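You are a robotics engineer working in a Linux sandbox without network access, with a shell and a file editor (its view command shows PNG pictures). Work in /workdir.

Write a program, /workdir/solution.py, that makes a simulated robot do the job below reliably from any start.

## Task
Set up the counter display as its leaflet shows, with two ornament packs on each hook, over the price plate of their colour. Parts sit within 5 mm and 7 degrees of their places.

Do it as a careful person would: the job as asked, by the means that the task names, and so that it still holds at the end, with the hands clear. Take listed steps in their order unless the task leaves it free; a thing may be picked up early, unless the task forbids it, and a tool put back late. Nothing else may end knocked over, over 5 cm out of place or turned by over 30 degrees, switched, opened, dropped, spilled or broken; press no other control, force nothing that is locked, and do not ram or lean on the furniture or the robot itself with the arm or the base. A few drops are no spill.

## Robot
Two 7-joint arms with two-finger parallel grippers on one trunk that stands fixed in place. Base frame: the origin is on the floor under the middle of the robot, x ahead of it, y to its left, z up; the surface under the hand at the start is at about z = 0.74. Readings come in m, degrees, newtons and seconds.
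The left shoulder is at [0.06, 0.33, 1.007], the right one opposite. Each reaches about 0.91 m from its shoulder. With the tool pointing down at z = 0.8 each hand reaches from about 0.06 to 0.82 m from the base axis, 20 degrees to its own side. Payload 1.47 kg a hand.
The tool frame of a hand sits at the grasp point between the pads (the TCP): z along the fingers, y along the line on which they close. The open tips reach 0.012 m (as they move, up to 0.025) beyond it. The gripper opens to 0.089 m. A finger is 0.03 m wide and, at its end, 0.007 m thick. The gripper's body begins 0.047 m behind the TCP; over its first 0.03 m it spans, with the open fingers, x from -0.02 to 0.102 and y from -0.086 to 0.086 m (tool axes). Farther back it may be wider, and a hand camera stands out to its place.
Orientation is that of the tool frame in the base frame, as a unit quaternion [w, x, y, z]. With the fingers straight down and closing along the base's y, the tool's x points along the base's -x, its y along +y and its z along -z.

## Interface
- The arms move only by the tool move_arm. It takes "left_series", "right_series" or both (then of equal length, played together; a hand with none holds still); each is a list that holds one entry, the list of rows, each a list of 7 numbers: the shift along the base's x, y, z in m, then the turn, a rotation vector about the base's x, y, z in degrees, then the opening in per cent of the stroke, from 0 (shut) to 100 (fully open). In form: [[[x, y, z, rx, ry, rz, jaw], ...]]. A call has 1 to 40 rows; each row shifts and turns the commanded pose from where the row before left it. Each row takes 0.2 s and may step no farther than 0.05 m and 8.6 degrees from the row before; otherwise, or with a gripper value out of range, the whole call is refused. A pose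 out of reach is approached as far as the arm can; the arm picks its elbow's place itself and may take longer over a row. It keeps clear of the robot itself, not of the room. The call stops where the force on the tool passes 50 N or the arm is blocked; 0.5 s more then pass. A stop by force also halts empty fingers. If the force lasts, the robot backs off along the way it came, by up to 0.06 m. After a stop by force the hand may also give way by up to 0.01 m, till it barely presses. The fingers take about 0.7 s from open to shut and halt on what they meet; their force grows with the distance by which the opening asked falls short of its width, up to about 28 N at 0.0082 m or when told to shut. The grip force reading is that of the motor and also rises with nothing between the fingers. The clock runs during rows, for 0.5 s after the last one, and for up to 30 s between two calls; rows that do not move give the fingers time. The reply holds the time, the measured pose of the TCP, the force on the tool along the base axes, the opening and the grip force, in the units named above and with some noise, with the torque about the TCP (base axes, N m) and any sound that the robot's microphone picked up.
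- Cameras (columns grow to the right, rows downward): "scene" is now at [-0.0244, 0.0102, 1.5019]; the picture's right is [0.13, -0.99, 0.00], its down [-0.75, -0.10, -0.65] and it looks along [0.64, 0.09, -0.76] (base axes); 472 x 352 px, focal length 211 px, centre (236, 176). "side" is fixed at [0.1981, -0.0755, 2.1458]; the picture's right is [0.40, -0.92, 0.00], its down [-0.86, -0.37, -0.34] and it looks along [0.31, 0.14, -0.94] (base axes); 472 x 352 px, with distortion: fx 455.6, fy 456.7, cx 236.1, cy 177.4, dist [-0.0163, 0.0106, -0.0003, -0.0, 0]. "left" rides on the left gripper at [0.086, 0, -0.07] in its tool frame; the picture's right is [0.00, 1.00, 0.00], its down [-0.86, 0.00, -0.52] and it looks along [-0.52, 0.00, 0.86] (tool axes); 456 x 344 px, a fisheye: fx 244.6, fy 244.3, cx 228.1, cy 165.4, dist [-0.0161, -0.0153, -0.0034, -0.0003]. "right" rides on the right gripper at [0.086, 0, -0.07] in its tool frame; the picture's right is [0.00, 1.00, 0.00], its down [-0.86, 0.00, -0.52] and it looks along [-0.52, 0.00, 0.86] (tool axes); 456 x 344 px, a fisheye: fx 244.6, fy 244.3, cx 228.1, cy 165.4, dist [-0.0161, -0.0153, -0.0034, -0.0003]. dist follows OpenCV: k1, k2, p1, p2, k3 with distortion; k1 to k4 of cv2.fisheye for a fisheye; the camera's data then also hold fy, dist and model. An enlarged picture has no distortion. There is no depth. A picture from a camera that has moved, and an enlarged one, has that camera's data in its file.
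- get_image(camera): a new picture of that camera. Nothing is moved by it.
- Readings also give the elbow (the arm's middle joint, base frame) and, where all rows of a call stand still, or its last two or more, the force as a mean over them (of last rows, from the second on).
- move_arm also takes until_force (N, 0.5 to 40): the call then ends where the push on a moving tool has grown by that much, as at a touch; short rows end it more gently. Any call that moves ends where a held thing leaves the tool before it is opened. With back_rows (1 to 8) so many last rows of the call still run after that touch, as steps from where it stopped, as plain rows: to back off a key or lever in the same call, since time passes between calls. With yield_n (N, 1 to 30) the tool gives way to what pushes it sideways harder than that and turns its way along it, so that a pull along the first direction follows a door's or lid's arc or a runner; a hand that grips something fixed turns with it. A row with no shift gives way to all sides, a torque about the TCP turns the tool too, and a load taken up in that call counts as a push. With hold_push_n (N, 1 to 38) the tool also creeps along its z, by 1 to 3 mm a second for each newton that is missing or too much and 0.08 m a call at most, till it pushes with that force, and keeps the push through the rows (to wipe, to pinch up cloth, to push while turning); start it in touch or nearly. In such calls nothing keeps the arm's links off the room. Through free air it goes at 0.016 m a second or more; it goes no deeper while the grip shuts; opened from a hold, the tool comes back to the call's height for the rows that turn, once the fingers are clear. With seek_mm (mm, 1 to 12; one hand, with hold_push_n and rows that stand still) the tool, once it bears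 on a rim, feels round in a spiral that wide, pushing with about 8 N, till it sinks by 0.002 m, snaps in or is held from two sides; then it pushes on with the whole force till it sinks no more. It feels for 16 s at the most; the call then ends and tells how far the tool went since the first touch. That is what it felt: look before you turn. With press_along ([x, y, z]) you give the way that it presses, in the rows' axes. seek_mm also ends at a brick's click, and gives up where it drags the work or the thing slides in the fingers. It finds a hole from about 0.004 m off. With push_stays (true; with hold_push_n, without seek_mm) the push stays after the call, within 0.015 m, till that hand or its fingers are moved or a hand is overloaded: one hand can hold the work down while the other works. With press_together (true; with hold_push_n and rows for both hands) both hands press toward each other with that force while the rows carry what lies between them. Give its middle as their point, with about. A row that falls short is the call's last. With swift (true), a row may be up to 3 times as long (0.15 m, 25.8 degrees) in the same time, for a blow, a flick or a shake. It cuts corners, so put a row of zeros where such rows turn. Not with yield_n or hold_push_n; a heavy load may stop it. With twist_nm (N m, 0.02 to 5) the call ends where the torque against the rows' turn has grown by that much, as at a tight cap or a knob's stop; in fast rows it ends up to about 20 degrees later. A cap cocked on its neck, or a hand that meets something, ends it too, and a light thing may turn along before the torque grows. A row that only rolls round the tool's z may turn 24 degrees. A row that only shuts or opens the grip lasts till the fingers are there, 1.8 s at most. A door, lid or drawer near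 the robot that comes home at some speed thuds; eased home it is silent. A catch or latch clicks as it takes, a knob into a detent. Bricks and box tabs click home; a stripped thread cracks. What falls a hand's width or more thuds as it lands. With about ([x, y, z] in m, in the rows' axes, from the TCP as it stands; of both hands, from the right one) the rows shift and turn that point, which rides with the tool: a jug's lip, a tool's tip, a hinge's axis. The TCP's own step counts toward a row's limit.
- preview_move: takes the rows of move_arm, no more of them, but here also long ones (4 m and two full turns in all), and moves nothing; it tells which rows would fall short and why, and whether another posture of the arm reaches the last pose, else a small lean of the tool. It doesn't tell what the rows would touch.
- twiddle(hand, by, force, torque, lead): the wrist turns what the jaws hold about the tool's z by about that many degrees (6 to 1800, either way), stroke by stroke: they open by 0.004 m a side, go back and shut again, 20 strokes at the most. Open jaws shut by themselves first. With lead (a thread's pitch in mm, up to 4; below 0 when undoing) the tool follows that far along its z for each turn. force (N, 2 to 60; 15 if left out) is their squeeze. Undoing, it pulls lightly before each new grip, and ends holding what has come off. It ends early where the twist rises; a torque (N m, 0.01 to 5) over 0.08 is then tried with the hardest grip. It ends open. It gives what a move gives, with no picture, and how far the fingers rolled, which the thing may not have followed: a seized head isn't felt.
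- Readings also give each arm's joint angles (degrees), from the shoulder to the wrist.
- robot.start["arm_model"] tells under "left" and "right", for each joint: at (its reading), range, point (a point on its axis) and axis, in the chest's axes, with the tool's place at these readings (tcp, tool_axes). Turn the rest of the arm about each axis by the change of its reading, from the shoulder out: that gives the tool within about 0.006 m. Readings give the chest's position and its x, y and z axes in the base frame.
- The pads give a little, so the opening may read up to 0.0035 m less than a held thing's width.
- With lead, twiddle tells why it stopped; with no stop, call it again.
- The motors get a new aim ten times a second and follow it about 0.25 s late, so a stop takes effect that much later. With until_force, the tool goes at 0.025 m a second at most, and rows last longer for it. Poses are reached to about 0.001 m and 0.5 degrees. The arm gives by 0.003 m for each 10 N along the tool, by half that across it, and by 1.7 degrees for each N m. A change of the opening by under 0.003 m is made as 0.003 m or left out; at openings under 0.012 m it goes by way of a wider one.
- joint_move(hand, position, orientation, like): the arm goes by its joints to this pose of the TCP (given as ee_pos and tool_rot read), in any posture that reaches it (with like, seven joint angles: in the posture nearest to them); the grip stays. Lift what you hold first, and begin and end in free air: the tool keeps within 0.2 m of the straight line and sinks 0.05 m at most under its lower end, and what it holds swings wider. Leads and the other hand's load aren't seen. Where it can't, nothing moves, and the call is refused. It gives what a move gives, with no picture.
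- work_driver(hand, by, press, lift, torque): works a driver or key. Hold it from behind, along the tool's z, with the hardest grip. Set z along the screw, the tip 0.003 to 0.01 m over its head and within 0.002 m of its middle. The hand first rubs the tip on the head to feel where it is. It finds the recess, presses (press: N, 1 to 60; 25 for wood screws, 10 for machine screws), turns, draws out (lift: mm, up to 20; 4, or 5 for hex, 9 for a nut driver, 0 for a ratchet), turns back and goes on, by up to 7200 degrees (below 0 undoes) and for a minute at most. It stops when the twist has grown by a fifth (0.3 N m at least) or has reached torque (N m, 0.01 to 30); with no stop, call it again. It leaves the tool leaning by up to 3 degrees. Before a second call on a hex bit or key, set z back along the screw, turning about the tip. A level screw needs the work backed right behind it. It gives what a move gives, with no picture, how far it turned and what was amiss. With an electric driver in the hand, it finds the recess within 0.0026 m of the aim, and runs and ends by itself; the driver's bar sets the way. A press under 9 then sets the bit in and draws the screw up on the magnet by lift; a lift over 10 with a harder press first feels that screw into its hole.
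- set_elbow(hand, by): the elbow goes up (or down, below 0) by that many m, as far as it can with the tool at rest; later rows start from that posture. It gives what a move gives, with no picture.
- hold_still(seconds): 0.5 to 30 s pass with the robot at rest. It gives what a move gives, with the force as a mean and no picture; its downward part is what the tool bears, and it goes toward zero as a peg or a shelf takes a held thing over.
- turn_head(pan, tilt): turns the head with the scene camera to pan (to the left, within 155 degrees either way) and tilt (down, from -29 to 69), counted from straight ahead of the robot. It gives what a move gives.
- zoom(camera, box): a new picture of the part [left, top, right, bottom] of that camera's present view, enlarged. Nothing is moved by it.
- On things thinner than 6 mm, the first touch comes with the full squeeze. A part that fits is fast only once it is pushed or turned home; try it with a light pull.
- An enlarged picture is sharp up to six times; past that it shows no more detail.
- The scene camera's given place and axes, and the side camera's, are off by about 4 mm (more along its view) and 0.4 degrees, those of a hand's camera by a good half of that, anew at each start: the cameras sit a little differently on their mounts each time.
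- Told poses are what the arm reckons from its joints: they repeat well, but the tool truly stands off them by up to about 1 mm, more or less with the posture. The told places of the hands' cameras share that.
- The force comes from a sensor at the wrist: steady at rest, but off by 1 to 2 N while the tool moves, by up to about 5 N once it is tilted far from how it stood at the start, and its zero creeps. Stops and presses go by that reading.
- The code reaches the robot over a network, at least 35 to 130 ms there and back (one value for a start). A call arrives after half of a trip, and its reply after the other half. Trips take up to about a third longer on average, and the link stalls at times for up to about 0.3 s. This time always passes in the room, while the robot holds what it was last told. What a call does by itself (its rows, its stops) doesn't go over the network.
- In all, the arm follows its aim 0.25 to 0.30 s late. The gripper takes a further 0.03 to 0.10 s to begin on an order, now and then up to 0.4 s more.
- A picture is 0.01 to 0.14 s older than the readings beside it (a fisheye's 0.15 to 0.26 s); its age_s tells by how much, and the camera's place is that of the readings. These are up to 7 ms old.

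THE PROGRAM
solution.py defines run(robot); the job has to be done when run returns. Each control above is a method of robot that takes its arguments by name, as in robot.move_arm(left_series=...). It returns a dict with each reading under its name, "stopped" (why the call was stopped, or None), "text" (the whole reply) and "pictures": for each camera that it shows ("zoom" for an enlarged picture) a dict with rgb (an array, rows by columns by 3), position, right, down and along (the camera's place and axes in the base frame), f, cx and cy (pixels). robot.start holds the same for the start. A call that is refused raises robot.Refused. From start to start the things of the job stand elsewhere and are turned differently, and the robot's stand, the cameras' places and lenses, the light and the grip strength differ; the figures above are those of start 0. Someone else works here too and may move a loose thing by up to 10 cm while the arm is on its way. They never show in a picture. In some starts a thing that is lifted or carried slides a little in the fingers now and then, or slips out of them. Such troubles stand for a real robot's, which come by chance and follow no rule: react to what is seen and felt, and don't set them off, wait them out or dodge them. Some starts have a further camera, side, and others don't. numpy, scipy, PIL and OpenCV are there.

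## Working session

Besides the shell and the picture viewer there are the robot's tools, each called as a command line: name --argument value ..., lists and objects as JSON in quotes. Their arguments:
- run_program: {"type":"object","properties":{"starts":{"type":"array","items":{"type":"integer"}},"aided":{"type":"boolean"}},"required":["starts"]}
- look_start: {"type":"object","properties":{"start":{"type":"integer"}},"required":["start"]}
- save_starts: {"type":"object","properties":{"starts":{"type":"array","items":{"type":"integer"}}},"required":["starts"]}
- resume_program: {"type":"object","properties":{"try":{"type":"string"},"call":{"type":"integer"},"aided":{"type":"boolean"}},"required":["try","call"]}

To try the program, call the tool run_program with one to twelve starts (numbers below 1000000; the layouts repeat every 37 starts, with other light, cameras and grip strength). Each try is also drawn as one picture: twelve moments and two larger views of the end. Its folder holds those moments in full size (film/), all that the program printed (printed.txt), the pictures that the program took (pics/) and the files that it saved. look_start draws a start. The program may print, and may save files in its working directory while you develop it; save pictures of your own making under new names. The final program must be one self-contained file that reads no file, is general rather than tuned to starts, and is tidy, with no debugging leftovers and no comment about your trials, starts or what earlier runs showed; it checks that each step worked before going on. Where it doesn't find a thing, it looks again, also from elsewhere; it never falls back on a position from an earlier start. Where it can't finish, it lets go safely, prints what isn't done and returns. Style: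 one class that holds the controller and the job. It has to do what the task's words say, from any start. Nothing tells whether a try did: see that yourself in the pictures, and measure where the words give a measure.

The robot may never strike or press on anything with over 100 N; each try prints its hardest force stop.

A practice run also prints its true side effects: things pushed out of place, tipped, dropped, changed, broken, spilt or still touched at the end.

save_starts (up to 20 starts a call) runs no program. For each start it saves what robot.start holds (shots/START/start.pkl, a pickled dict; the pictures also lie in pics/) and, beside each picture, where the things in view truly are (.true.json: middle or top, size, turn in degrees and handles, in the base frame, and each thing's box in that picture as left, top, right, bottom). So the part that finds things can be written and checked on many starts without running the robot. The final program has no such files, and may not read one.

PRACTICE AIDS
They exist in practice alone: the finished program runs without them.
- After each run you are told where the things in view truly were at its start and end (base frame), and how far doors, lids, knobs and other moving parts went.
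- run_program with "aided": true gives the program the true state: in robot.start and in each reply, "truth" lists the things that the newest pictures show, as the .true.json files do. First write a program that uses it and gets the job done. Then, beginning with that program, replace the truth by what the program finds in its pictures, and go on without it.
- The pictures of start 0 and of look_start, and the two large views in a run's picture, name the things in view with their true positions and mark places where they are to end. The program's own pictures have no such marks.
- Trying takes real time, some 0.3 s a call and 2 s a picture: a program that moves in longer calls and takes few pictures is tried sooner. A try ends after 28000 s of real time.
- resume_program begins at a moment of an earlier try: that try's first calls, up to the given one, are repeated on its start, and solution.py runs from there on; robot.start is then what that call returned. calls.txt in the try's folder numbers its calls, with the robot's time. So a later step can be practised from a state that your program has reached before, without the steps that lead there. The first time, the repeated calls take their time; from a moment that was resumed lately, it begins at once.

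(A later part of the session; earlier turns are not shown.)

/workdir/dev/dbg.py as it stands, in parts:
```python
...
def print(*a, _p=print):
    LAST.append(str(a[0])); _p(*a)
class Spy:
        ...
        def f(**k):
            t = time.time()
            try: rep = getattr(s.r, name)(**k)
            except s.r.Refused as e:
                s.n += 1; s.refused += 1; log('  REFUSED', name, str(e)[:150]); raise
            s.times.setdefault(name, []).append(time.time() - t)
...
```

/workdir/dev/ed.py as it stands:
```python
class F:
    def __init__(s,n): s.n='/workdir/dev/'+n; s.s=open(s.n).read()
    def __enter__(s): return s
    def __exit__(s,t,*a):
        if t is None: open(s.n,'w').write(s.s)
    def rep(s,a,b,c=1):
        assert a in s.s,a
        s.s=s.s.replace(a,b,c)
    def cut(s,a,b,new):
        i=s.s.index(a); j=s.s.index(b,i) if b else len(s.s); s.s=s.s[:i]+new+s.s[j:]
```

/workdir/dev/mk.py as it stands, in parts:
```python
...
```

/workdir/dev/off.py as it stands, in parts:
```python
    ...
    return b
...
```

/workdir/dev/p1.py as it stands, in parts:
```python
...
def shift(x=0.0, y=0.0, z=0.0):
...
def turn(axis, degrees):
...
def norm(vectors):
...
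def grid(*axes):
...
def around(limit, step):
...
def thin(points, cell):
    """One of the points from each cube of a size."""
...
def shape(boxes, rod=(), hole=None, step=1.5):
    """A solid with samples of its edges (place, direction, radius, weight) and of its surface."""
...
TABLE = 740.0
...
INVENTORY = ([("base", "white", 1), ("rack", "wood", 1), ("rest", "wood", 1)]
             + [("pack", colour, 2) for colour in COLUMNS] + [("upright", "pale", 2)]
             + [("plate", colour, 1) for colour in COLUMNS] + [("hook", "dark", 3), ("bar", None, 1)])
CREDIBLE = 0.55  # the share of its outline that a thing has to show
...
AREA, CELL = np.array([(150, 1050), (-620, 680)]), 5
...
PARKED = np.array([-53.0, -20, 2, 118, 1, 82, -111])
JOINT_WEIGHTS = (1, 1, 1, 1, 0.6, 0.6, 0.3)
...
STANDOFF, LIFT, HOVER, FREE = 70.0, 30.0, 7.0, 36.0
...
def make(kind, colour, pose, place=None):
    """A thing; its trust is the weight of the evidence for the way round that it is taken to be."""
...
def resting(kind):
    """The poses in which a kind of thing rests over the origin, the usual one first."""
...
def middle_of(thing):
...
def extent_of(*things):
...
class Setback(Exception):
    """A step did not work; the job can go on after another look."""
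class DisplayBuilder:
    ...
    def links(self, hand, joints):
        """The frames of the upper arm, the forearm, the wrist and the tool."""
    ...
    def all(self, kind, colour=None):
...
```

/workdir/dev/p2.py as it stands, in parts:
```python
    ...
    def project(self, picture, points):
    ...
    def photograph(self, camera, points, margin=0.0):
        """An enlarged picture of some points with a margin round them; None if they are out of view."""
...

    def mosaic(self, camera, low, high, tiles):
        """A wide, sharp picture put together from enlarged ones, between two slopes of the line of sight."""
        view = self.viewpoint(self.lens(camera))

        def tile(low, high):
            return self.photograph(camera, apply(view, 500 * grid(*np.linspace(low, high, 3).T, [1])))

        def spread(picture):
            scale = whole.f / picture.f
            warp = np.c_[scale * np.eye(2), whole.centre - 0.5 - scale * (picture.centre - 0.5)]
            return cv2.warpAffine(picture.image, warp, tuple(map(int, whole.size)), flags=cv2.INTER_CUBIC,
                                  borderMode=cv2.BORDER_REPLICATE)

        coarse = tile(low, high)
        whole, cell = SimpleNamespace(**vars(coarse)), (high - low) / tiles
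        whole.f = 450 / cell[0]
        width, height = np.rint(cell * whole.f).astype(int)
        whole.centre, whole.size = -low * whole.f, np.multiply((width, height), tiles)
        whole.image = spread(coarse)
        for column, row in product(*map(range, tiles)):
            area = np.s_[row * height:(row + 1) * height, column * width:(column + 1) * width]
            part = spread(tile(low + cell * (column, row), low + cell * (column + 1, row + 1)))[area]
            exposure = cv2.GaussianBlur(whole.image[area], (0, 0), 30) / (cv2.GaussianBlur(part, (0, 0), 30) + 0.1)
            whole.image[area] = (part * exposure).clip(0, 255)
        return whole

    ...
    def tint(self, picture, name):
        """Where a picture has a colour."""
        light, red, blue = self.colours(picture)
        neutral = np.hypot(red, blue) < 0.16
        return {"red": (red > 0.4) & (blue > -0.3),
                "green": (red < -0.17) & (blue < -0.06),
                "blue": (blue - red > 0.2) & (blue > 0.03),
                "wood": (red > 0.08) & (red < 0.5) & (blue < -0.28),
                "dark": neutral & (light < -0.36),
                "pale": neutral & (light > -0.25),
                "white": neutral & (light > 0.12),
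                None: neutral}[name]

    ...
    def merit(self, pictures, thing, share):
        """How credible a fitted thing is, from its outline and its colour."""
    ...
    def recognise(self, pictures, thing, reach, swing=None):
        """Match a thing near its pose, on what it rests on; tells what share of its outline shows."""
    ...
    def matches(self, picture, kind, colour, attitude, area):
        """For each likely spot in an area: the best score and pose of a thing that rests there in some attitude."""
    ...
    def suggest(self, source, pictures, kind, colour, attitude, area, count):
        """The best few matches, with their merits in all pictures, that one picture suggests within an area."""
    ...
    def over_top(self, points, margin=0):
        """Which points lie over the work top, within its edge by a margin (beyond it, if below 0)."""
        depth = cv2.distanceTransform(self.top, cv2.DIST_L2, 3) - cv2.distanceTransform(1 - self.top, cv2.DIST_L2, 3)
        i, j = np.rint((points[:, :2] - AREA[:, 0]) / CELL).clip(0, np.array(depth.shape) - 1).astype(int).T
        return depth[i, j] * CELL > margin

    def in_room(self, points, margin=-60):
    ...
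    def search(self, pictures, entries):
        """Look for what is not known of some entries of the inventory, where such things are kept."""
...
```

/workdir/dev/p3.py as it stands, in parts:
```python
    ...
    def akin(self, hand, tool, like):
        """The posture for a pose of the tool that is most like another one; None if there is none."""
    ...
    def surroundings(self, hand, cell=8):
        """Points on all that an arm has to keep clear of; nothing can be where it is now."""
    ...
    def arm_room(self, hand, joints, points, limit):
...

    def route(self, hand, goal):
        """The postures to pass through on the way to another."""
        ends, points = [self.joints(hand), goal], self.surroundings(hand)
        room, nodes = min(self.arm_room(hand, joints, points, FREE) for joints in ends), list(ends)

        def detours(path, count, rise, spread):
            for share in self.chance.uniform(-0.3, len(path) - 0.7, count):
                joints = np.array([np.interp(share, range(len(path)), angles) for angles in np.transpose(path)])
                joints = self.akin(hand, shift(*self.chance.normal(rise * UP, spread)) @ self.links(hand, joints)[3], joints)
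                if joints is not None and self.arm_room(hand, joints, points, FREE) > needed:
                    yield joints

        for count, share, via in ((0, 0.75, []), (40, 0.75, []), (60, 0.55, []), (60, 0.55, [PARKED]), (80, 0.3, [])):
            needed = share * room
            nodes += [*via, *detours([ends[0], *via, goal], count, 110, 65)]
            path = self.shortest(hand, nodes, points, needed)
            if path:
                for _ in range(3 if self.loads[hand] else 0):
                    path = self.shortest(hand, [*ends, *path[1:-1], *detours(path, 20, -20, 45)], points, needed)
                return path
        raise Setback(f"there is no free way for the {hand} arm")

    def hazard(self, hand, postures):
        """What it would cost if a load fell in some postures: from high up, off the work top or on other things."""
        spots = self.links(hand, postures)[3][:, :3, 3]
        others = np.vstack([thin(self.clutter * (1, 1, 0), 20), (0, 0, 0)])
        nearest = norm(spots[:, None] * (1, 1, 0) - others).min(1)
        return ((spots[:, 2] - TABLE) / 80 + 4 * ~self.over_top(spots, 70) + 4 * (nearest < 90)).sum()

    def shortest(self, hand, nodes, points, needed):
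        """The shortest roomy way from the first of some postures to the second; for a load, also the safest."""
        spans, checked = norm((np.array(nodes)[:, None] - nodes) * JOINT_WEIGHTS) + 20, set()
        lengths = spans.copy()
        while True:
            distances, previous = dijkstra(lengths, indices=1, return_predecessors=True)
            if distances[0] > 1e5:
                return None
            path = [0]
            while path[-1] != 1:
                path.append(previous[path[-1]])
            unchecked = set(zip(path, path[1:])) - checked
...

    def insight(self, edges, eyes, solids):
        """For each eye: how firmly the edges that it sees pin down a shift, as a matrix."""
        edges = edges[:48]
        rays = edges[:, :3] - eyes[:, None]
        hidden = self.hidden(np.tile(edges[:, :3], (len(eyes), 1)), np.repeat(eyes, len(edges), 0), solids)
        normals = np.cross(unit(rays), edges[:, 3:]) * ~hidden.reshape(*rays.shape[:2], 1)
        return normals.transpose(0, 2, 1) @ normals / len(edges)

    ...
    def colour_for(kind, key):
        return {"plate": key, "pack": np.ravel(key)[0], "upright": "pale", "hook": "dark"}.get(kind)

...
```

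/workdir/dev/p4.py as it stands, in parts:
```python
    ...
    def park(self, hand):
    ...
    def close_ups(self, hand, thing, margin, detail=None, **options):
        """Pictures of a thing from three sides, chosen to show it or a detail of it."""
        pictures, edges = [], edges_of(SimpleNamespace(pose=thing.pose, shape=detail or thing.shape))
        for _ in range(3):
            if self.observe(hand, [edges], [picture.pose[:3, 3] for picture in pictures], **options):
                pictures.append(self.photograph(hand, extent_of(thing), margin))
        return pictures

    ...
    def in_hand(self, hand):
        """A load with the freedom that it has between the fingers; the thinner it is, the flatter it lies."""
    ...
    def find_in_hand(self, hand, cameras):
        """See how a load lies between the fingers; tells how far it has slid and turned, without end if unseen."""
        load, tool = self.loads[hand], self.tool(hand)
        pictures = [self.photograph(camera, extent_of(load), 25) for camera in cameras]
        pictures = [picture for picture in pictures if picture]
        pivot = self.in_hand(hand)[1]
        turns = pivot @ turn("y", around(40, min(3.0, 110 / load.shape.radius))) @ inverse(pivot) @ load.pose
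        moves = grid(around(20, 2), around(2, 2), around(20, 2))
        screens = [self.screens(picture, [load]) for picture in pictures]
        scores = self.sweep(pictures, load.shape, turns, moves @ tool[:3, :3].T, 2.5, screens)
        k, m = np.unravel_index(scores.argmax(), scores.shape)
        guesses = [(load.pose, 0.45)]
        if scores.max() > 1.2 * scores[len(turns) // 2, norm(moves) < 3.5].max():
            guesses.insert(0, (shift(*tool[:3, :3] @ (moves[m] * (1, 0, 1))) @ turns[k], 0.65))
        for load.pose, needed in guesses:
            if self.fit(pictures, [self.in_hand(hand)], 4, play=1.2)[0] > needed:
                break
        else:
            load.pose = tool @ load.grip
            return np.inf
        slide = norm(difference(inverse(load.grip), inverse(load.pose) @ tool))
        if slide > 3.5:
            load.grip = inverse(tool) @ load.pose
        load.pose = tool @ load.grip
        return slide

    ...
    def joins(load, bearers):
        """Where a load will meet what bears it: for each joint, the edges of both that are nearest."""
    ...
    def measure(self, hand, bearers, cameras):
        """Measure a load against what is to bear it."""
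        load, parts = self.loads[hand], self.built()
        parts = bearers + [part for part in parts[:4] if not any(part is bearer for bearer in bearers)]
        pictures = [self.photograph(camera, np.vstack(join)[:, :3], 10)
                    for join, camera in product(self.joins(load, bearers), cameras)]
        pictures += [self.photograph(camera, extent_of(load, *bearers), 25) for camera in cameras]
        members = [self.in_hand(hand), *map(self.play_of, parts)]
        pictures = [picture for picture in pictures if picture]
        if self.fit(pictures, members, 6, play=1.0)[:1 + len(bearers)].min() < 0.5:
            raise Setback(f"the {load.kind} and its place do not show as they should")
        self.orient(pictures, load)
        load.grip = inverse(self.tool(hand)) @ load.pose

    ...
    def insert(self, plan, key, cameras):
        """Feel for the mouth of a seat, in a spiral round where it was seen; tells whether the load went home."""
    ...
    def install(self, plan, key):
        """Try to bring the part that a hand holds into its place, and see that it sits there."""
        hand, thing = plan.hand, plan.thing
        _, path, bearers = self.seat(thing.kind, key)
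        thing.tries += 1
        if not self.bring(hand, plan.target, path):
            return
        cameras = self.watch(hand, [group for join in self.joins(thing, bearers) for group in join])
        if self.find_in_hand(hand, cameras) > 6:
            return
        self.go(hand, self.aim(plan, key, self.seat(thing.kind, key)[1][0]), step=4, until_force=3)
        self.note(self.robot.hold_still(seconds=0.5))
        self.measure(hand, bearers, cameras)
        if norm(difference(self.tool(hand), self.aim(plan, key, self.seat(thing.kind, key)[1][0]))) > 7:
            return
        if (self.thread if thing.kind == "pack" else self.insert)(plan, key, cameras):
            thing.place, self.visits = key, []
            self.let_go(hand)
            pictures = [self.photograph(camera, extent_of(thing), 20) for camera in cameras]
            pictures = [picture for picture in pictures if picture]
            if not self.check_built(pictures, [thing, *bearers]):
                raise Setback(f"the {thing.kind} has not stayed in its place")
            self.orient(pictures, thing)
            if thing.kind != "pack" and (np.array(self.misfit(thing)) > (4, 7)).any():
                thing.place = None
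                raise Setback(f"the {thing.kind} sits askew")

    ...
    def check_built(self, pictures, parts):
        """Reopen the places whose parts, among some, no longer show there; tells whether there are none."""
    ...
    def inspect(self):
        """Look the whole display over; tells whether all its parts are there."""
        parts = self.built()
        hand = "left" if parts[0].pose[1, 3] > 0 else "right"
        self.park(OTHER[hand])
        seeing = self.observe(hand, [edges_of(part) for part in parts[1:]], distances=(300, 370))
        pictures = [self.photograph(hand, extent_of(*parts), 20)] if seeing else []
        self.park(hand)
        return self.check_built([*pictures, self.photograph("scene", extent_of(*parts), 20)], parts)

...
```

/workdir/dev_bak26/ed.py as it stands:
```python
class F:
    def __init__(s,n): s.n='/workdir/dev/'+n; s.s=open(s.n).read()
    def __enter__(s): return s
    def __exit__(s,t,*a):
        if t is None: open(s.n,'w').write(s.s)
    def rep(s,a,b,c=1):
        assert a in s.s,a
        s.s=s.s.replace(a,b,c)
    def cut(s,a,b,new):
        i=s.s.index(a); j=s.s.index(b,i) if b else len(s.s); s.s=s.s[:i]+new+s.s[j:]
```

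```bash
cat /tmp/a.txt /tmp/b.txt; cd /workdir/dev; cat > e3.py <<'E'
from ed import F
with F('p3.py') as f:
    f.cut('''    def route(self, hand, goal):''','''    def insight(self''','''    def route(self, hand, goal):
        """The postures to pass through on the way to another."""
        ends, points = [self.joints(hand), goal], self.surroundings(hand)
        room, nodes, verdicts = min(self.arm_room(hand, joints, points, FREE) for joints in ends), list(ends), {}
        for count, share, via in ((0, 0.75, []), (30, 0.75, []), (40, 0.55, []), (40, 0.55, [PARKED]), (60, 0.3, [])):
            nodes += [*via, *self.detours(hand, [ends[0], *via, goal], count, (110, 65), points, share * room)]
            verdicts = {leg: free for leg, free in verdicts.items() if free}
            path = self.shortest(hand, np.array(nodes), verdicts, points, share * room)
            if path:
                for spread in (70, 50, 30) if self.loads[hand] else ():
                    nodes += self.detours(hand, path, 14, (-140, spread), points, share * room)
                    path = self.shortest(hand, np.array(nodes), verdicts, points, share * room)
                return path
        raise Setback(f"there is no free way for the {hand} arm")

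    def detours(self, hand, path, count, scatter, points, needed):
        """Roomy postures scattered round a path: each the lowest from a rise on."""
        rise, spread = scatter
        for share in self.chance.uniform(-0.3, len(path) - 0.7, count):
            like = np.array([np.interp(share, range(len(path)), angles) for angles in np.transpose(path)])
            tool = shift(*self.chance.normal(0, spread, 3)) @ self.links(hand, like)[3]
            for height in np.arange(max(rise, TABLE + 60 - tool[2, 3]), max(rise, 0) + 60, 25):
                joints = self.akin(hand, shift(z=height) @ tool, like)
                if joints is not None and self.arm_room(hand, joints, points, FREE) > needed + 4:
                    yield joints
                    break

    def hazard(self, hand, postures):
        """What it would cost if a load fell in some postures: from high up, off the work top or on other things."""
        load = self.loads[hand]
        spots = (self.links(hand, postures)[3] @ load.grip @ shift(*load.shape.middle))[..., :3, 3]
        others = np.vstack([thin(self.clutter * (1, 1, 0), 50), (0, 0, 0)])
        nearest = norm(spots[..., None, :2] - others[:, :2]).min(-1)
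        return ((spots[..., 2] - TABLE) / 130) ** 4 + 3 * ~self.over_top(spots, 70) + 3 * (nearest < 90)

    def shortest(self, hand, nodes, verdicts, points, needed):
        """The shortest roomy way from the first of some postures to the second; for a load, also the safest."""
        spans = norm((nodes[:, None] - nodes) * JOINT_WEIGHTS) + 20
        lengths = spans * (1 + sum(self.hazard(hand, nodes[:, None] * share + nodes * (1 - share))
                                   for share in np.arange(0.1, 1, 0.2)) / 5 if self.loads[hand] else 1)
        for (a, b), free in verdicts.items():
            lengths[a, b] *= free
        while True:
            distances, previous = dijkstra(lengths, indices=0, return_predecessors=True)
            if np.isinf(distances[1]):
                return None
            path = [1]
            while path[0]:
                path.insert(0, previous[path[0]])
            for a, b in zip(path, path[1:]):
                if (a, b) not in verdicts:
                    between = self.chance.permutation(np.linspace(nodes[a], nodes[b], int(spans[a, b] / 3))[1:])
                    verdicts[a, b] = verdicts[b, a] = all(self.arm_room(hand, joints, points, needed + 1) > needed
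                                                          for joints in between)
                if not verdicts[a, b]:
                    lengths[a, b] = lengths[b, a] = 0
                    break
            else:
                return list(nodes[path])

''')
with F('p2.py') as f:
    f.rep('''        i, j = np.rint((points[:, :2] - AREA[:, 0]) / CELL).clip(0, np.array(depth.shape) - 1).astype(int).T
        return depth[i, j] * CELL > margin''','''        cells = np.rint((points[..., :2] - AREA[:, 0]) / CELL).clip(0, np.array(depth.shape) - 1).astype(int)
        return depth[cells[..., 0], cells[..., 1]] * CELL > margin''')
E
python3 e3.py; (timeout 560 python3 t_carry.py carry_a.pkl v > /tmp/a2.txt 2>&1 & timeout 560 python3 t_carry.py carry_b.pkl v > /tmp/b2.txt 2>&1; wait); cat /tmp/a2.txt /tmp/b2.txt
```

```text
up2 877/898/898 | up2 877/898/898 | ba1 797/951/951E | ho2 793/956/956 | ho2 793/956/956 | ho2 793/956/956 | ho2 864/974/956 | ho2 793/956/956 | pl2 806/873/812 | pl2 806/848/815 | pl2 806/978/940 | pa3 864/993/889 | pa2 848/1019/886 | pa2 880/921/884 | pa2 816/918/881 | pa2 870/881/881 | up1 877/898/898 | up2 877/929/904 | ba2 797/950/950E | ho2 801/957/957E | ho2 793/961/956 | ho2 793/956/956 | pl2 806/859/805 | pl3 813/863/815 | pl2 806/972/812 | pa2 824/890/881 | pa1 816/879/879E | pa2 816/963/879 | pa2 848/910/879 | pa2 819/899/876 | pa1 816/876/876 | up2 877/1016/898 | up2 877/1036/898 | ba3 821/963/951 | ho2 793/962/956 | ho2 793/956/956 | ho2 793/997/956 | pl2 814/873/810 | pl2 805/830/815 | pl2 806/930/804 | pa2 843/879/879 | pa2 816/980/886 | pa1 816/884/884 | pa3 816/896/895 | pa2 816/909/876 | pa1 816/887/881E
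risk 0.0390 max 0.155 cpu 2.7 max 6.6 legs,steps [ 1.96 33.28] 0
up3 889/1008/898 | up2 877/1030/898 | ba2 801/950/950 | ba2 806/951/950 | ho2 801/955/955 | ho2 849/956/956 | ho2 796/970/956 | ho2 790/956/956 | pl2 806/881/807 | pl2 806/851/807 | pl3 806/861/815 | pl3 806/830/807 | pa2 816/1044/884 | pa1 839/881/881 | pa2 816/923/879 | pa3 816/1016/879 | pa2 787/866/866 | pa1 848/879/879 | pa1 816/879/879E | up1 877/898/898 | up2 889/898/898 | ba2 801/950/950 | ho2 793/963/957 | ho2 793/1012/956 | ho2 800/1016/956 | pl2 806/863/807 | pl2 806/847/815 | pl3 806/958/891 | pa3 816/987/881 | pa2 816/919/879E | pa2 816/879/879E | pa2 816/879/879 | pa1 816/876/876 | pa1 816/876/876 | up2 877/900/898 | up1 877/898/898 | ba2 861/950/950 | ba3 936/967/954E | ho2 793/957/957 | ho2 793/956/956 | ho2 801/956/956 | pl3 793/1017/891 | up1 877/898/898 | up1 877/898/898
risk 0.0445 max 0.155 cpu 3.0 max 7.3 legs,steps [ 1.98 29.64] 0
up2 877/898/898 | up2 877/898/898 | ba2 797/951/951E | ho3 793/956/956 | ho2 793/956/956 | ho3 793/957/956 | ho2 864/958/956 | ho2 793/956/956 | pl3 806/822/812 | pl3 806/823/815 | pl3 806/940/940 | pa5 864/1020/889 | pa4 848/889/886 | pa3 880/890/884 | pa2 816/885/881 | pa2 870/881/881 | up1 877/898/898 | up2 877/1005/904 | ba2 797/950/950E | ho4 801/957/957E | ho3 793/956/956 | ho3 793/959/956 | pl3 806/821/805 | pl3 813/822/815 | pl3 806/822/812 | pa2 824/881/881 | pa1 816/879/879E | pa2 816/886/879 | pa2 848/896/879 | pa2 819/876/876 | pa1 816/876/876 | up2 877/898/898 | up2 877/898/898 | ba4 821/951/951 | ho3 793/957/956 | ho4 793/956/956 | ho3 793/956/956 | pl2 814/858/810 | pl2 805/815/815 | pl2 806/806/804 | pa2 843/879/879 | pa3 816/886/886 | pa1 816/884/884 | pa3 816/895/895 | pa2 816/876/876 | pa2 816/881/881E
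risk 0.0192 max 0.071 cpu 2.8 max 8.3 legs,steps [ 2.48 36.7 ] 0
up2 889/898/898 | up3 877/898/898 | ba2 801/952/950 | ba3 806/950/950 | ho2 801/955/955 | ho2 849/956/956 | ho3 796/968/956 | ho2 790/956/956E | pl3 806/825/807 | pl2 806/850/807 | pl3 806/815/815 | pl3 806/821/807 | pa3 816/886/884 | pa1 839/881/881 | pa2 816/879/879 | pa4 816/1004/879 | pa2 787/866/866 | pa1 848/879/879 | pa2 816/879/879E | up1 877/898/898 | up3 889/898/898 | ba2 801/950/950 | ho3 793/957/957 | ho3 793/956/956 | ho3 800/956/956 | pl3 806/830/807 | pl4 806/827/815 | pl3 806/893/891 | pa5 816/883/881 | pa2 816/908/879E | pa2 816/879/879E | pa2 816/879/879 | pa1 816/876/876 | pa1 816/876/876 | up2 877/898/898 | up1 877/898/898 | ba3 861/950/950 | ba3 936/954/954E | ho2 793/957/957 | ho3 793/956/956 | ho2 801/956/956 | pl5 793/1003/891E | up1 877/898/898 | up1 877/898/898
risk 0.0212 max 0.074 cpu 3.6 max 12.3 legs,steps [ 2.41 34.91] 0
```

```bash
cd /workdir/dev; cat > e4.py <<'E'
from ed import F
with F('p3.py') as f:
    f.cut('''            if path:
                for spread in (70, 50, 30)''','''        raise Setback(f"there is no free way''','''            if path:
                for spread in (70, 50, 30) * 3 if self.loads[hand] else ():
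                    nodes += self.detours(hand, path, 14, (-140, spread), points, share * room)
                    path = self.shortest(hand, np.array(nodes), verdicts, points, share * room)
                    heights = self.links(hand, np.linspace(path[:-1], path[1:], 5))[3][..., 2, 3]
                    if spread < 70 and heights.max() < max(heights[0, 0], heights[-1, -1]) + 25:
                        break
                return path
''')
E
python3 e4.py; (timeout 560 python3 t_carry.py carry_a.pkl v > /tmp/a2.txt 2>&1 & timeout 560 python3 t_carry.py carry_b.pkl v > /tmp/b2.txt 2>&1; wait); cat /tmp/a2.txt /tmp/b2.txt | tr '|' '\n' | grep -E "risk|/(9[7-9][0-9]|1[0-9]{3})/"; cd /workdir; grep -n "fit o\|SLIDE\|stop4" runs/027_start133/log.txt | sed -n '9,32p' | cut -c1-150
```

```text
 pa5 864/992/889 
risk 0.0187 max 0.071 cpu 2.8 max 30.5 legs,steps [ 2.48 37.8 ] 0
 pa4 816/1004/879 
risk 0.0213 max 0.074 cpu 4.1 max 46.2 legs,steps [ 2.43 35.7 ] 0
23:   #124 stop4 23.6 
24:  fit o11 upright 0.50/0.89 [-0.6  1.7  0.3  1.1  0.   0.3] wob [2.7 2.7]
27:   #138 stop4 16.0 
28:  fit o12 upright 0.62/1.16 [-1.3  1.5 -1.8  1.5  0.5  0. ] wob [2.7 2.1]
29:  fit o13 upright 0.46/0.95 [-2.3 -2.6  1.  -0.1  1.2  0.3] wob [2.4 3.7]
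32:   #148 stop4 15.8 
33:  fit o14 upright 0.56/0.97 [-1.5  4.2 -0.6  1.8  0.7  0.6] wob [0.9 1. ]
34:  fit o15 upright 0.50/0.76 [-0.5 -8.7  1.3 -3.4  0.1 -0.2] wob [2.  1.3]
35:  SLIDE 3.7
38:   #158 stop4 17.5 
39:  fit o16 upright 0.57/1.17 [-2.3  1.8 -0.3 -0.1  0.9 -0.3] wob [1.2 1.9]
40:  fit o17 upright 0.44/0.94 [-0.  -2.  -1.1  0.1 -0.1 -0.3] wob [1.8 1.2]
41:  SLIDE inf
42:  fit o18 base 0.94/0.70 [ 0.   0.3  0.  -0.  -0.  -0. ] wob [2.2]
47:   #181 stop4 24.3 
48:  fit o20 upright 0.55/0.99 [-0.9 -0.1 -2.   0.8  0.5 -0.1] wob [2.9 2.2]
49:  fit o21 upright 0.40/0.90 [-1.  -5.4 -2.  -0.8  0.5 -0.1] wob [2.6 1.9]
50:  SLIDE inf
52:   #188 stop4 24.2 
53:  fit o22 upright 0.71/1.16 [-3.5  2.2 -5.9  2.2  1.3  0.2] wob [7.  4.6]
54:  SLIDE 29.6
56:  fit o23 upright 0.90/1.12 [-0.3  0.6 -1.   0.4  0.2  0.2] wob [0.8 1.1]
57:  SLIDE 9.6
60:  fit o24 upright 0.93/1.24 [ 0.4  0.4  0.  -0.  -0.1  0.1] wob [0.8 0.8]
```

```bash
cd /workdir; cat ov.py; python3 ov.py 27_133 0.8 11 12 14 22 24
```

```text
import cv2,numpy as np,sys,glob
d=glob.glob(f'/workdir/runs/{int(sys.argv[1].split("_")[0]):03d}_start{sys.argv[1].split("_")[1] if "_" in sys.argv[1] else ""}')[0]; k=float(sys.argv[2]); ims=[]
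for n in sys.argv[3:]:
    im=cv2.imread(glob.glob(f'{d}/o{int(n):03d}_*')[0]); im=cv2.resize(im,None,fx=k,fy=k,interpolation=cv2.INTER_AREA if k<1 else cv2.INTER_CUBIC); cv2.putText(im,n,(3,18),0,.6,(0,0,255),2); ims.append(im)
W=max(1370,max(i.shape[1] for i in ims)); rows=[[]]
for i in ims:
    if sum(x.shape[1] for x in rows[-1])+i.shape[1]>W: rows.append([])
    rows[-1].append(i)
rows=[np.hstack([np.pad(i,((0,max(x.shape[0] for x in r)-i.shape[0]),(0,0),(0,0))) for i in r]) for r in rows]; W=max(r.shape[1] for r in rows)
cv2.imwrite('/workdir/v/a.png',np.vstack([np.pad(r,((0,0),(0,W-r.shape[1]),(0,0))) for r in rows]))
```

View /workdir/v/a.png

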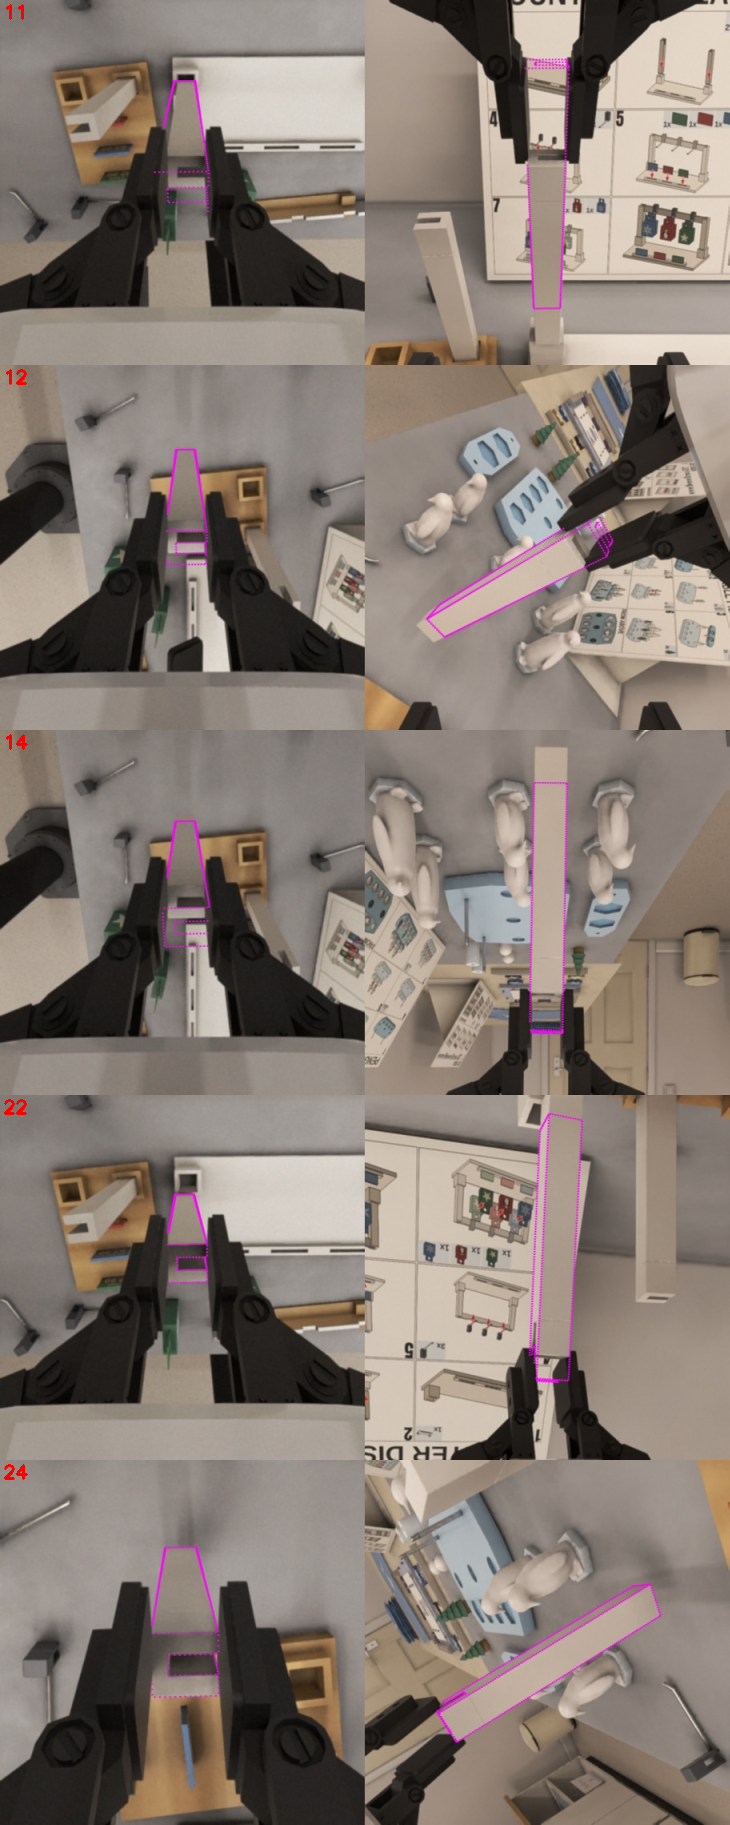

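```bash
cd /workdir/dev; cat > e5.py <<'E'
from ed import F
with F('p4.py') as f:
    f.rep('''        pictures = [self.photograph(camera, extent_of(load), 25) for camera in cameras]
        pictures = [picture for picture in pictures if picture]
        pivot''','''        reach = np.clip(0.55 * load.shape.radius, 20, 42)
        pictures = self.photographs(cameras, extent_of(load), reach + 5)
        pivot''')
    f.rep('''        moves = grid(around(20, 2), around(2, 2), around(20, 2))
''','''        step = max(2, reach / 14)
        moves = grid(around(reach, step), around(2, 2), around(reach, step))
''')
    f.rep('''moves @ tool[:3, :3].T, 2.5, screens)''','''moves @ tool[:3, :3].T, step + 0.5, screens)''')
    f.rep('''        pictures = [self.photograph(camera, np.vstack(join)[:, :3], 10)
                    for join, camera in product(self.joins(load, bearers), cameras)]
        pictures += [self.photograph(camera, extent_of(load, *bearers), 25) for camera in cameras]
        members = [self.in_hand(hand), *map(self.play_of, parts)]
        pictures = [picture for picture in pictures if picture]
''','''        pictures = [picture for join in self.joins(load, bearers)
                    for picture in self.photographs(cameras, np.vstack(join)[:, :3], 10)]
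        pictures += self.photographs(cameras, extent_of(load, *bearers), 25)
        members = [self.in_hand(hand), *map(self.play_of, parts)]
''')
    f.rep('''            pictures = [self.photograph(camera, extent_of(thing), 20) for camera in cameras]
            pictures = [picture for picture in pictures if picture]
''','''            pictures = self.photographs(cameras, extent_of(thing), 20)
''')
    f.rep('''                pictures.append(self.photograph(hand, extent_of(thing), margin))''','''                pictures += self.photographs([hand], extent_of(thing), margin)''')
    f.rep('''        pictures = [self.photograph(hand, extent_of(*parts), 20)] if seeing else []
        self.park(hand)
        return self.check_built([*pictures, self.photograph("scene", extent_of(*parts), 20)], parts)''','''        pictures = self.photographs([hand] * seeing, extent_of(*parts), 20)
        self.park(hand)
        return self.check_built(pictures + self.photographs(["scene"], extent_of(*parts), 20), parts)''')
with F('p2.py') as f:
    f.rep('''    def mosaic(self''','''    def photographs(self, cameras, points, margin):
        return list(filter(None, (self.photograph(camera, points, margin) for camera in cameras)))

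    def mosaic(self''')
E
python3 e5.py; cd /workdir; ls runs/027_start126/search*; cat > dev/t_bar.py <<'E'
exec(open('/workdir/dev/off.py').read())
p=sys.argv[1]; b=load(p); d=pickle.load(open(p,'rb'))
pics=[SimpleNamespace(**{**x,'image':x['image'].astype(np.float32),'maps':{}}) for x in d[1]]
b.things=b.things[:2]; b.search(pics,INVENTORY[1:3]); print([(t.kind,np.round(middle_of(t))) for t in b.things])
for s in pics:
    print(s.camera,[(round(m,2),np.round(middle_of(t))) for m,t in b.suggest(s,pics,'bar',None,resting('bar')[0],lambda sp:b.in_room(sp,0),5)])
t=make('bar',None,shift(462,-30,744)@turn('z',-86))
for s in pics:
    t.pose=shift(462,-30,744)@turn('z',-86); sh=b.recognise([s],t,6); print(s.camera,sh,t.seen,b.merit([s],t,sh),middle_of(t))
t.pose=shift(462,-30,744)@turn('z',-86); sh=b.recognise(pics,t,6); print(sh,t.seen,b.merit(pics,t,sh),middle_of(t))
ims=[]
for s in pics:
    u=b.project(s,extent_of(t)); lo=(u.min(0)-40).clip(0).astype(int); hi=(u.max(0)+40).astype(int)
    im=s.image[lo[1]:hi[1],lo[0]:hi[0],::-1].astype('u1')
    if im.size: ims.append(cv2.resize(im,None,fx=420/max(im.shape[:2]),fy=420/max(im.shape[:2])))
cv2.imwrite('/workdir/v/a.png',np.hstack([np.pad(i,((0,420-i.shape[0]),(0,0),(0,0))) for i in ims]))
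E
python3 dev/t_bar.py $(ls runs/027_start126/search*|sed -n 2p)
```

```text
runs/027_start126/search0014.pkl
runs/027_start126/search0079.pkl
runs/027_start126/search0347.pkl
runs/027_start126/search0456.pkl
runs/027_start126/search0596.pkl
[('leaflet', array([1035.,  -32.,  869.])), ('base', array([644., -31., 763.])), ('rack', array([622., 199., 752.])), ('rest', array([462., -31., 745.]))]
scene [(np.float64(0.45), array([ 937., -135.,  751.])), (np.float64(0.37), array([ 925., -136.,  751.])), (np.float64(0.34), array([942.,  15., 751.])), (np.float64(0.26), array([927.,  16., 751.])), (np.float64(0.24), array([913.,  16., 751.]))]
left [(np.float64(0.29), array([713., 577., 751.])), (np.float64(0.29), array([723., 652., 751.])), (np.float64(0.28), array([716., 578., 751.])), (np.float64(0.27), array([590., 581., 751.])), (np.float64(0.2), array([707., 520., 751.]))]
left [(np.float64(0.51), array([796.,  26., 751.])), (np.float64(0.42), array([ 798., -122.,  751.])), (np.float64(0.36), array([799., -96., 751.])), (np.float64(0.27), array([698., 124., 751.])), (np.float64(0.24), array([567., 258., 751.]))]
right [(np.float64(0.44), array([ 744., -422.,  751.])), (np.float64(0.4), array([ 479., -418.,  751.])), (np.float64(0.3), array([ 422., -421.,  751.])), (np.float64(0.29), array([ 457., -421.,  751.])), (np.float64(0.29), array([ 424., -421.,  751.]))]
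right [(np.float64(0.43), array([703.,   3., 751.])), (np.float64(0.41), array([700.,  22., 751.])), (np.float64(0.37), array([706., -39., 751.])), (np.float64(0.37), array([696.,  47., 751.])), (np.float64(0.34), array([708.,  -7., 763.]))]
scene 0.7956482614484015 0.7020311716624585 0.7956482614484015 [463.59 -30.35 755.  ]
left 0.7263239695916416 0.28806596743974466 0.3487153616251532 [462.26 -30.6  755.  ]
left 0.0 0 0.0 [462. -30. 755.]
right 0.7862169507660113 0.29710506674486303 0.3893150660554642 [462.77 -32.97 755.  ]
right 0.0 0 0.0 [462. -30. 755.]
0.7860781823354268 1.2712042586506977 0.7860781823354268 [462.35 -31.14 755.  ]
```

View /workdir/v/a.png

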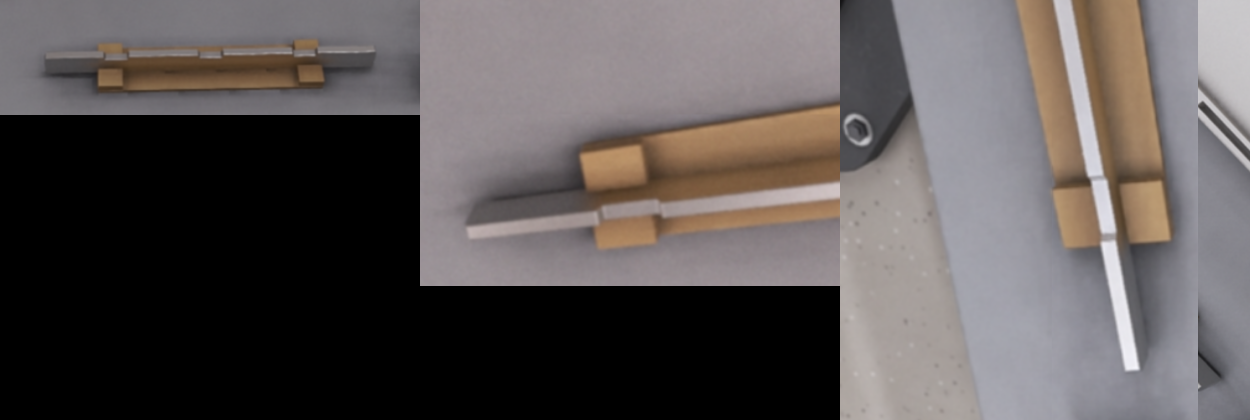

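```bash
cd /workdir/dev; cat > e6.py <<'E'
from ed import F
with F('p1.py') as f:
    f.rep('("bar", None, 1)','("bar", "steel", 1)')
with F('p2.py') as f:
    f.rep('''                None: neutral}[name]''','''                "steel": (red > -0.16) & (red < 0.5) & (blue < 0.16)}[name]  # it mirrors the wood that it rests on''')
with F('p3.py') as f:
    f.rep('''{"plate": key, "pack": np.ravel(key)[0], "upright": "pale", "hook": "dark"}.get(kind)''','''{"upright": "pale", "bar": "steel", "hook": "dark", "plate": key, "pack": np.ravel(key)[0]}[kind]''')
E
python3 e6.py; sed -i "s/'bar',None/'bar','steel'/g" t_bar.py; cd ..; python3 dev/t_bar.py runs/027_start126/search0079.pkl | head -3 | cut -c1-250; cd dev; python3 mk.py final; awk 'length>120{print FILENAME":"FNR": "$0}' p?.py; python3 -m pyflakes ../solution.py 2>&1 | head; python3 -m pycodestyle --max-line-length=120 ../solution.py 2>&1 | head -3
```

```text
[('leaflet', array([1035.,  -32.,  869.])), ('base', array([644., -31., 763.])), ('rack', array([622., 199., 752.])), ('rest', array([462., -31., 745.]))]
scene [(np.float64(0.42), array([ 926., -136.,  751.])), (np.float64(0.32), array([928.,  16., 751.])), (np.float64(0.28), array([942.,  15., 751.])), (np.float64(0.26), array([926.,  16., 751.])), (np.float64(0.24), array([909.,  12., 751.]))]
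left [(np.float64(0.36), array([692., 646., 751.])), (np.float64(0.29), array([713., 577., 751.])), (np.float64(0.29), array([723., 652., 751.])), (np.float64(0.27), array([591., 581., 751.])), (np.float64(0.25), array([506., 499., 751.]))]
2018 lines
p1.py:241:     "upright": [(axis, 20, (0, 0, z), cost) for axis in (0, 1) for z, cost in ((125, 0), (95, 0.5), (60, 1.5), (25, 2))],
p1.py:244:     "plate": [(0, 46, (0, y, 20), abs(y) / 9) for y in (0, -18, 18)] + [(1, 4, (x, 0, 20), abs(x) / 40) for x in (0, -12, 12)],
p2.py:357:         tint, probes = self.tint(picture, colour), grid(around(0.6, 0.6) * radius, around(0.6, 0.6) * radius, (0.3 * top, 0.65 * top, top))
p2.py:367:         cells = np.unique(spots[:, :2] // (norm(spots - picture.pose[:3, 3]).mean() / 6), axis=0, return_inverse=True)[1]
p2.py:379:         alike = [(other.pose, other.shape.boxes) for other in others if other.colour == thing.colour and other.kind in GRIPS]
p2.py:425:         for _, pose, spot in sorted(self.matches(source, kind, colour, attitude, area), key=lambda peak: -peak[0])[:1500]:
p2.py:516:                 outline = self.project(picture, apply(pose, corners([box + np.ptp(box, axis=0).min() / 6 * np.array([[-1], [1]])]))).clip(-5000, 5000)
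p2.py:523:         strange = cv2.morphologyEx(cv2.dilate(strange, np.ones((35, 15)), anchor=(7, 27)), cv2.MORPH_CLOSE, np.ones((21, 21)))
p2.py:525:         filled = cv2.drawContours(1 - region, [blob for blob in blobs if cv2.contourArea(blob) > 1500], -1, 1, cv2.FILLED)
p3.py:64:         return sum((np.exp(-(norm(tools @ eye - tool @ eye) / 50) ** 2) for other, tool in self.visits if other == hand),
p3.py:406:             free = (gaps(thing.shape.bulk, points, moves @ thing.pose[:3, :3], 3) > 2) & self.over_top(middle + moves, 45)
p4.py:268:             if part and any(bearer is other for bearer in self.seat(*place)[2] for other in gone if other.place is not None):
p4.py:551:         gone = [part for part, share in zip(parts, shares) if part.place is not None and share < 0.35 and part.seen > 0.3]
python3.13: No module named pyflakes
python3.13: No module named pycodestyle
```

```bash
cd /workdir; cat > dev/t_bar2.py <<'E'
exec(open('/workdir/dev/off.py').read())
p=sys.argv[1]; b=load(p); d=pickle.load(open(p,'rb'))
pics=[SimpleNamespace(**{**x,'image':x['image'].astype(np.float32),'maps':{}}) for x in d[1]]
b.things=b.things[:2]; b.search(pics,INVENTORY[1:3]); s=pics[0]
true=np.array([462,-30,744.])
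print('in room',b.in_room(true[None],0),[b.over_top(true[None],m)[0] for m in (-60,-30,-10,0,20)])
pk=b.matches(s,'bar','steel',resting('bar')[0],lambda sp:b.in_room(sp,-60)); pk.sort(key=lambda x:-x[0])
print([(round(x[0],2),x[2]) for x in pk[:6]]); print([(i,round(x[0],2),x[2]) for i,x in enumerate(pk) if norm(x[2]-true)<9][:5])
im=s.image[...,::-1].astype('u1').copy(); c=grid(np.arange(*AREA[0],10),np.arange(*AREA[1],10),[TABLE]); c=c[b.over_top(c)]
for u in b.project(s,c): cv2.circle(im,tuple(u.astype(int)),1,(255,0,255),-1)
cv2.imwrite('/workdir/v/a.png',cv2.resize(im,None,fx=.8,fy=.8,interpolation=cv2.INTER_AREA))
E
python3 dev/t_bar2.py runs/027_start126/search0079.pkl
```

```text
in room [ True] [np.True_, np.True_, np.True_, np.True_, np.True_]
[(np.float64(0.47), array([920.,  15., 740.])), (np.float64(0.47), array([915.,  15., 740.])), (np.float64(0.46), array([910.,  15., 740.])), (np.float64(0.45), array([905.,  15., 740.])), (np.float64(0.45), array([935.,  15., 740.])), (np.float64(0.44), array([ 920., -135.,  740.]))]
[(13, np.float64(0.41), array([460., -30., 744.])), (51, np.float64(0.35), array([465., -30., 744.])), (188, np.float64(0.29), array([455., -30., 744.])), (214, np.float64(0.29), array([470., -30., 744.])), (383, np.float64(0.26), array([460., -35., 744.]))]
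```

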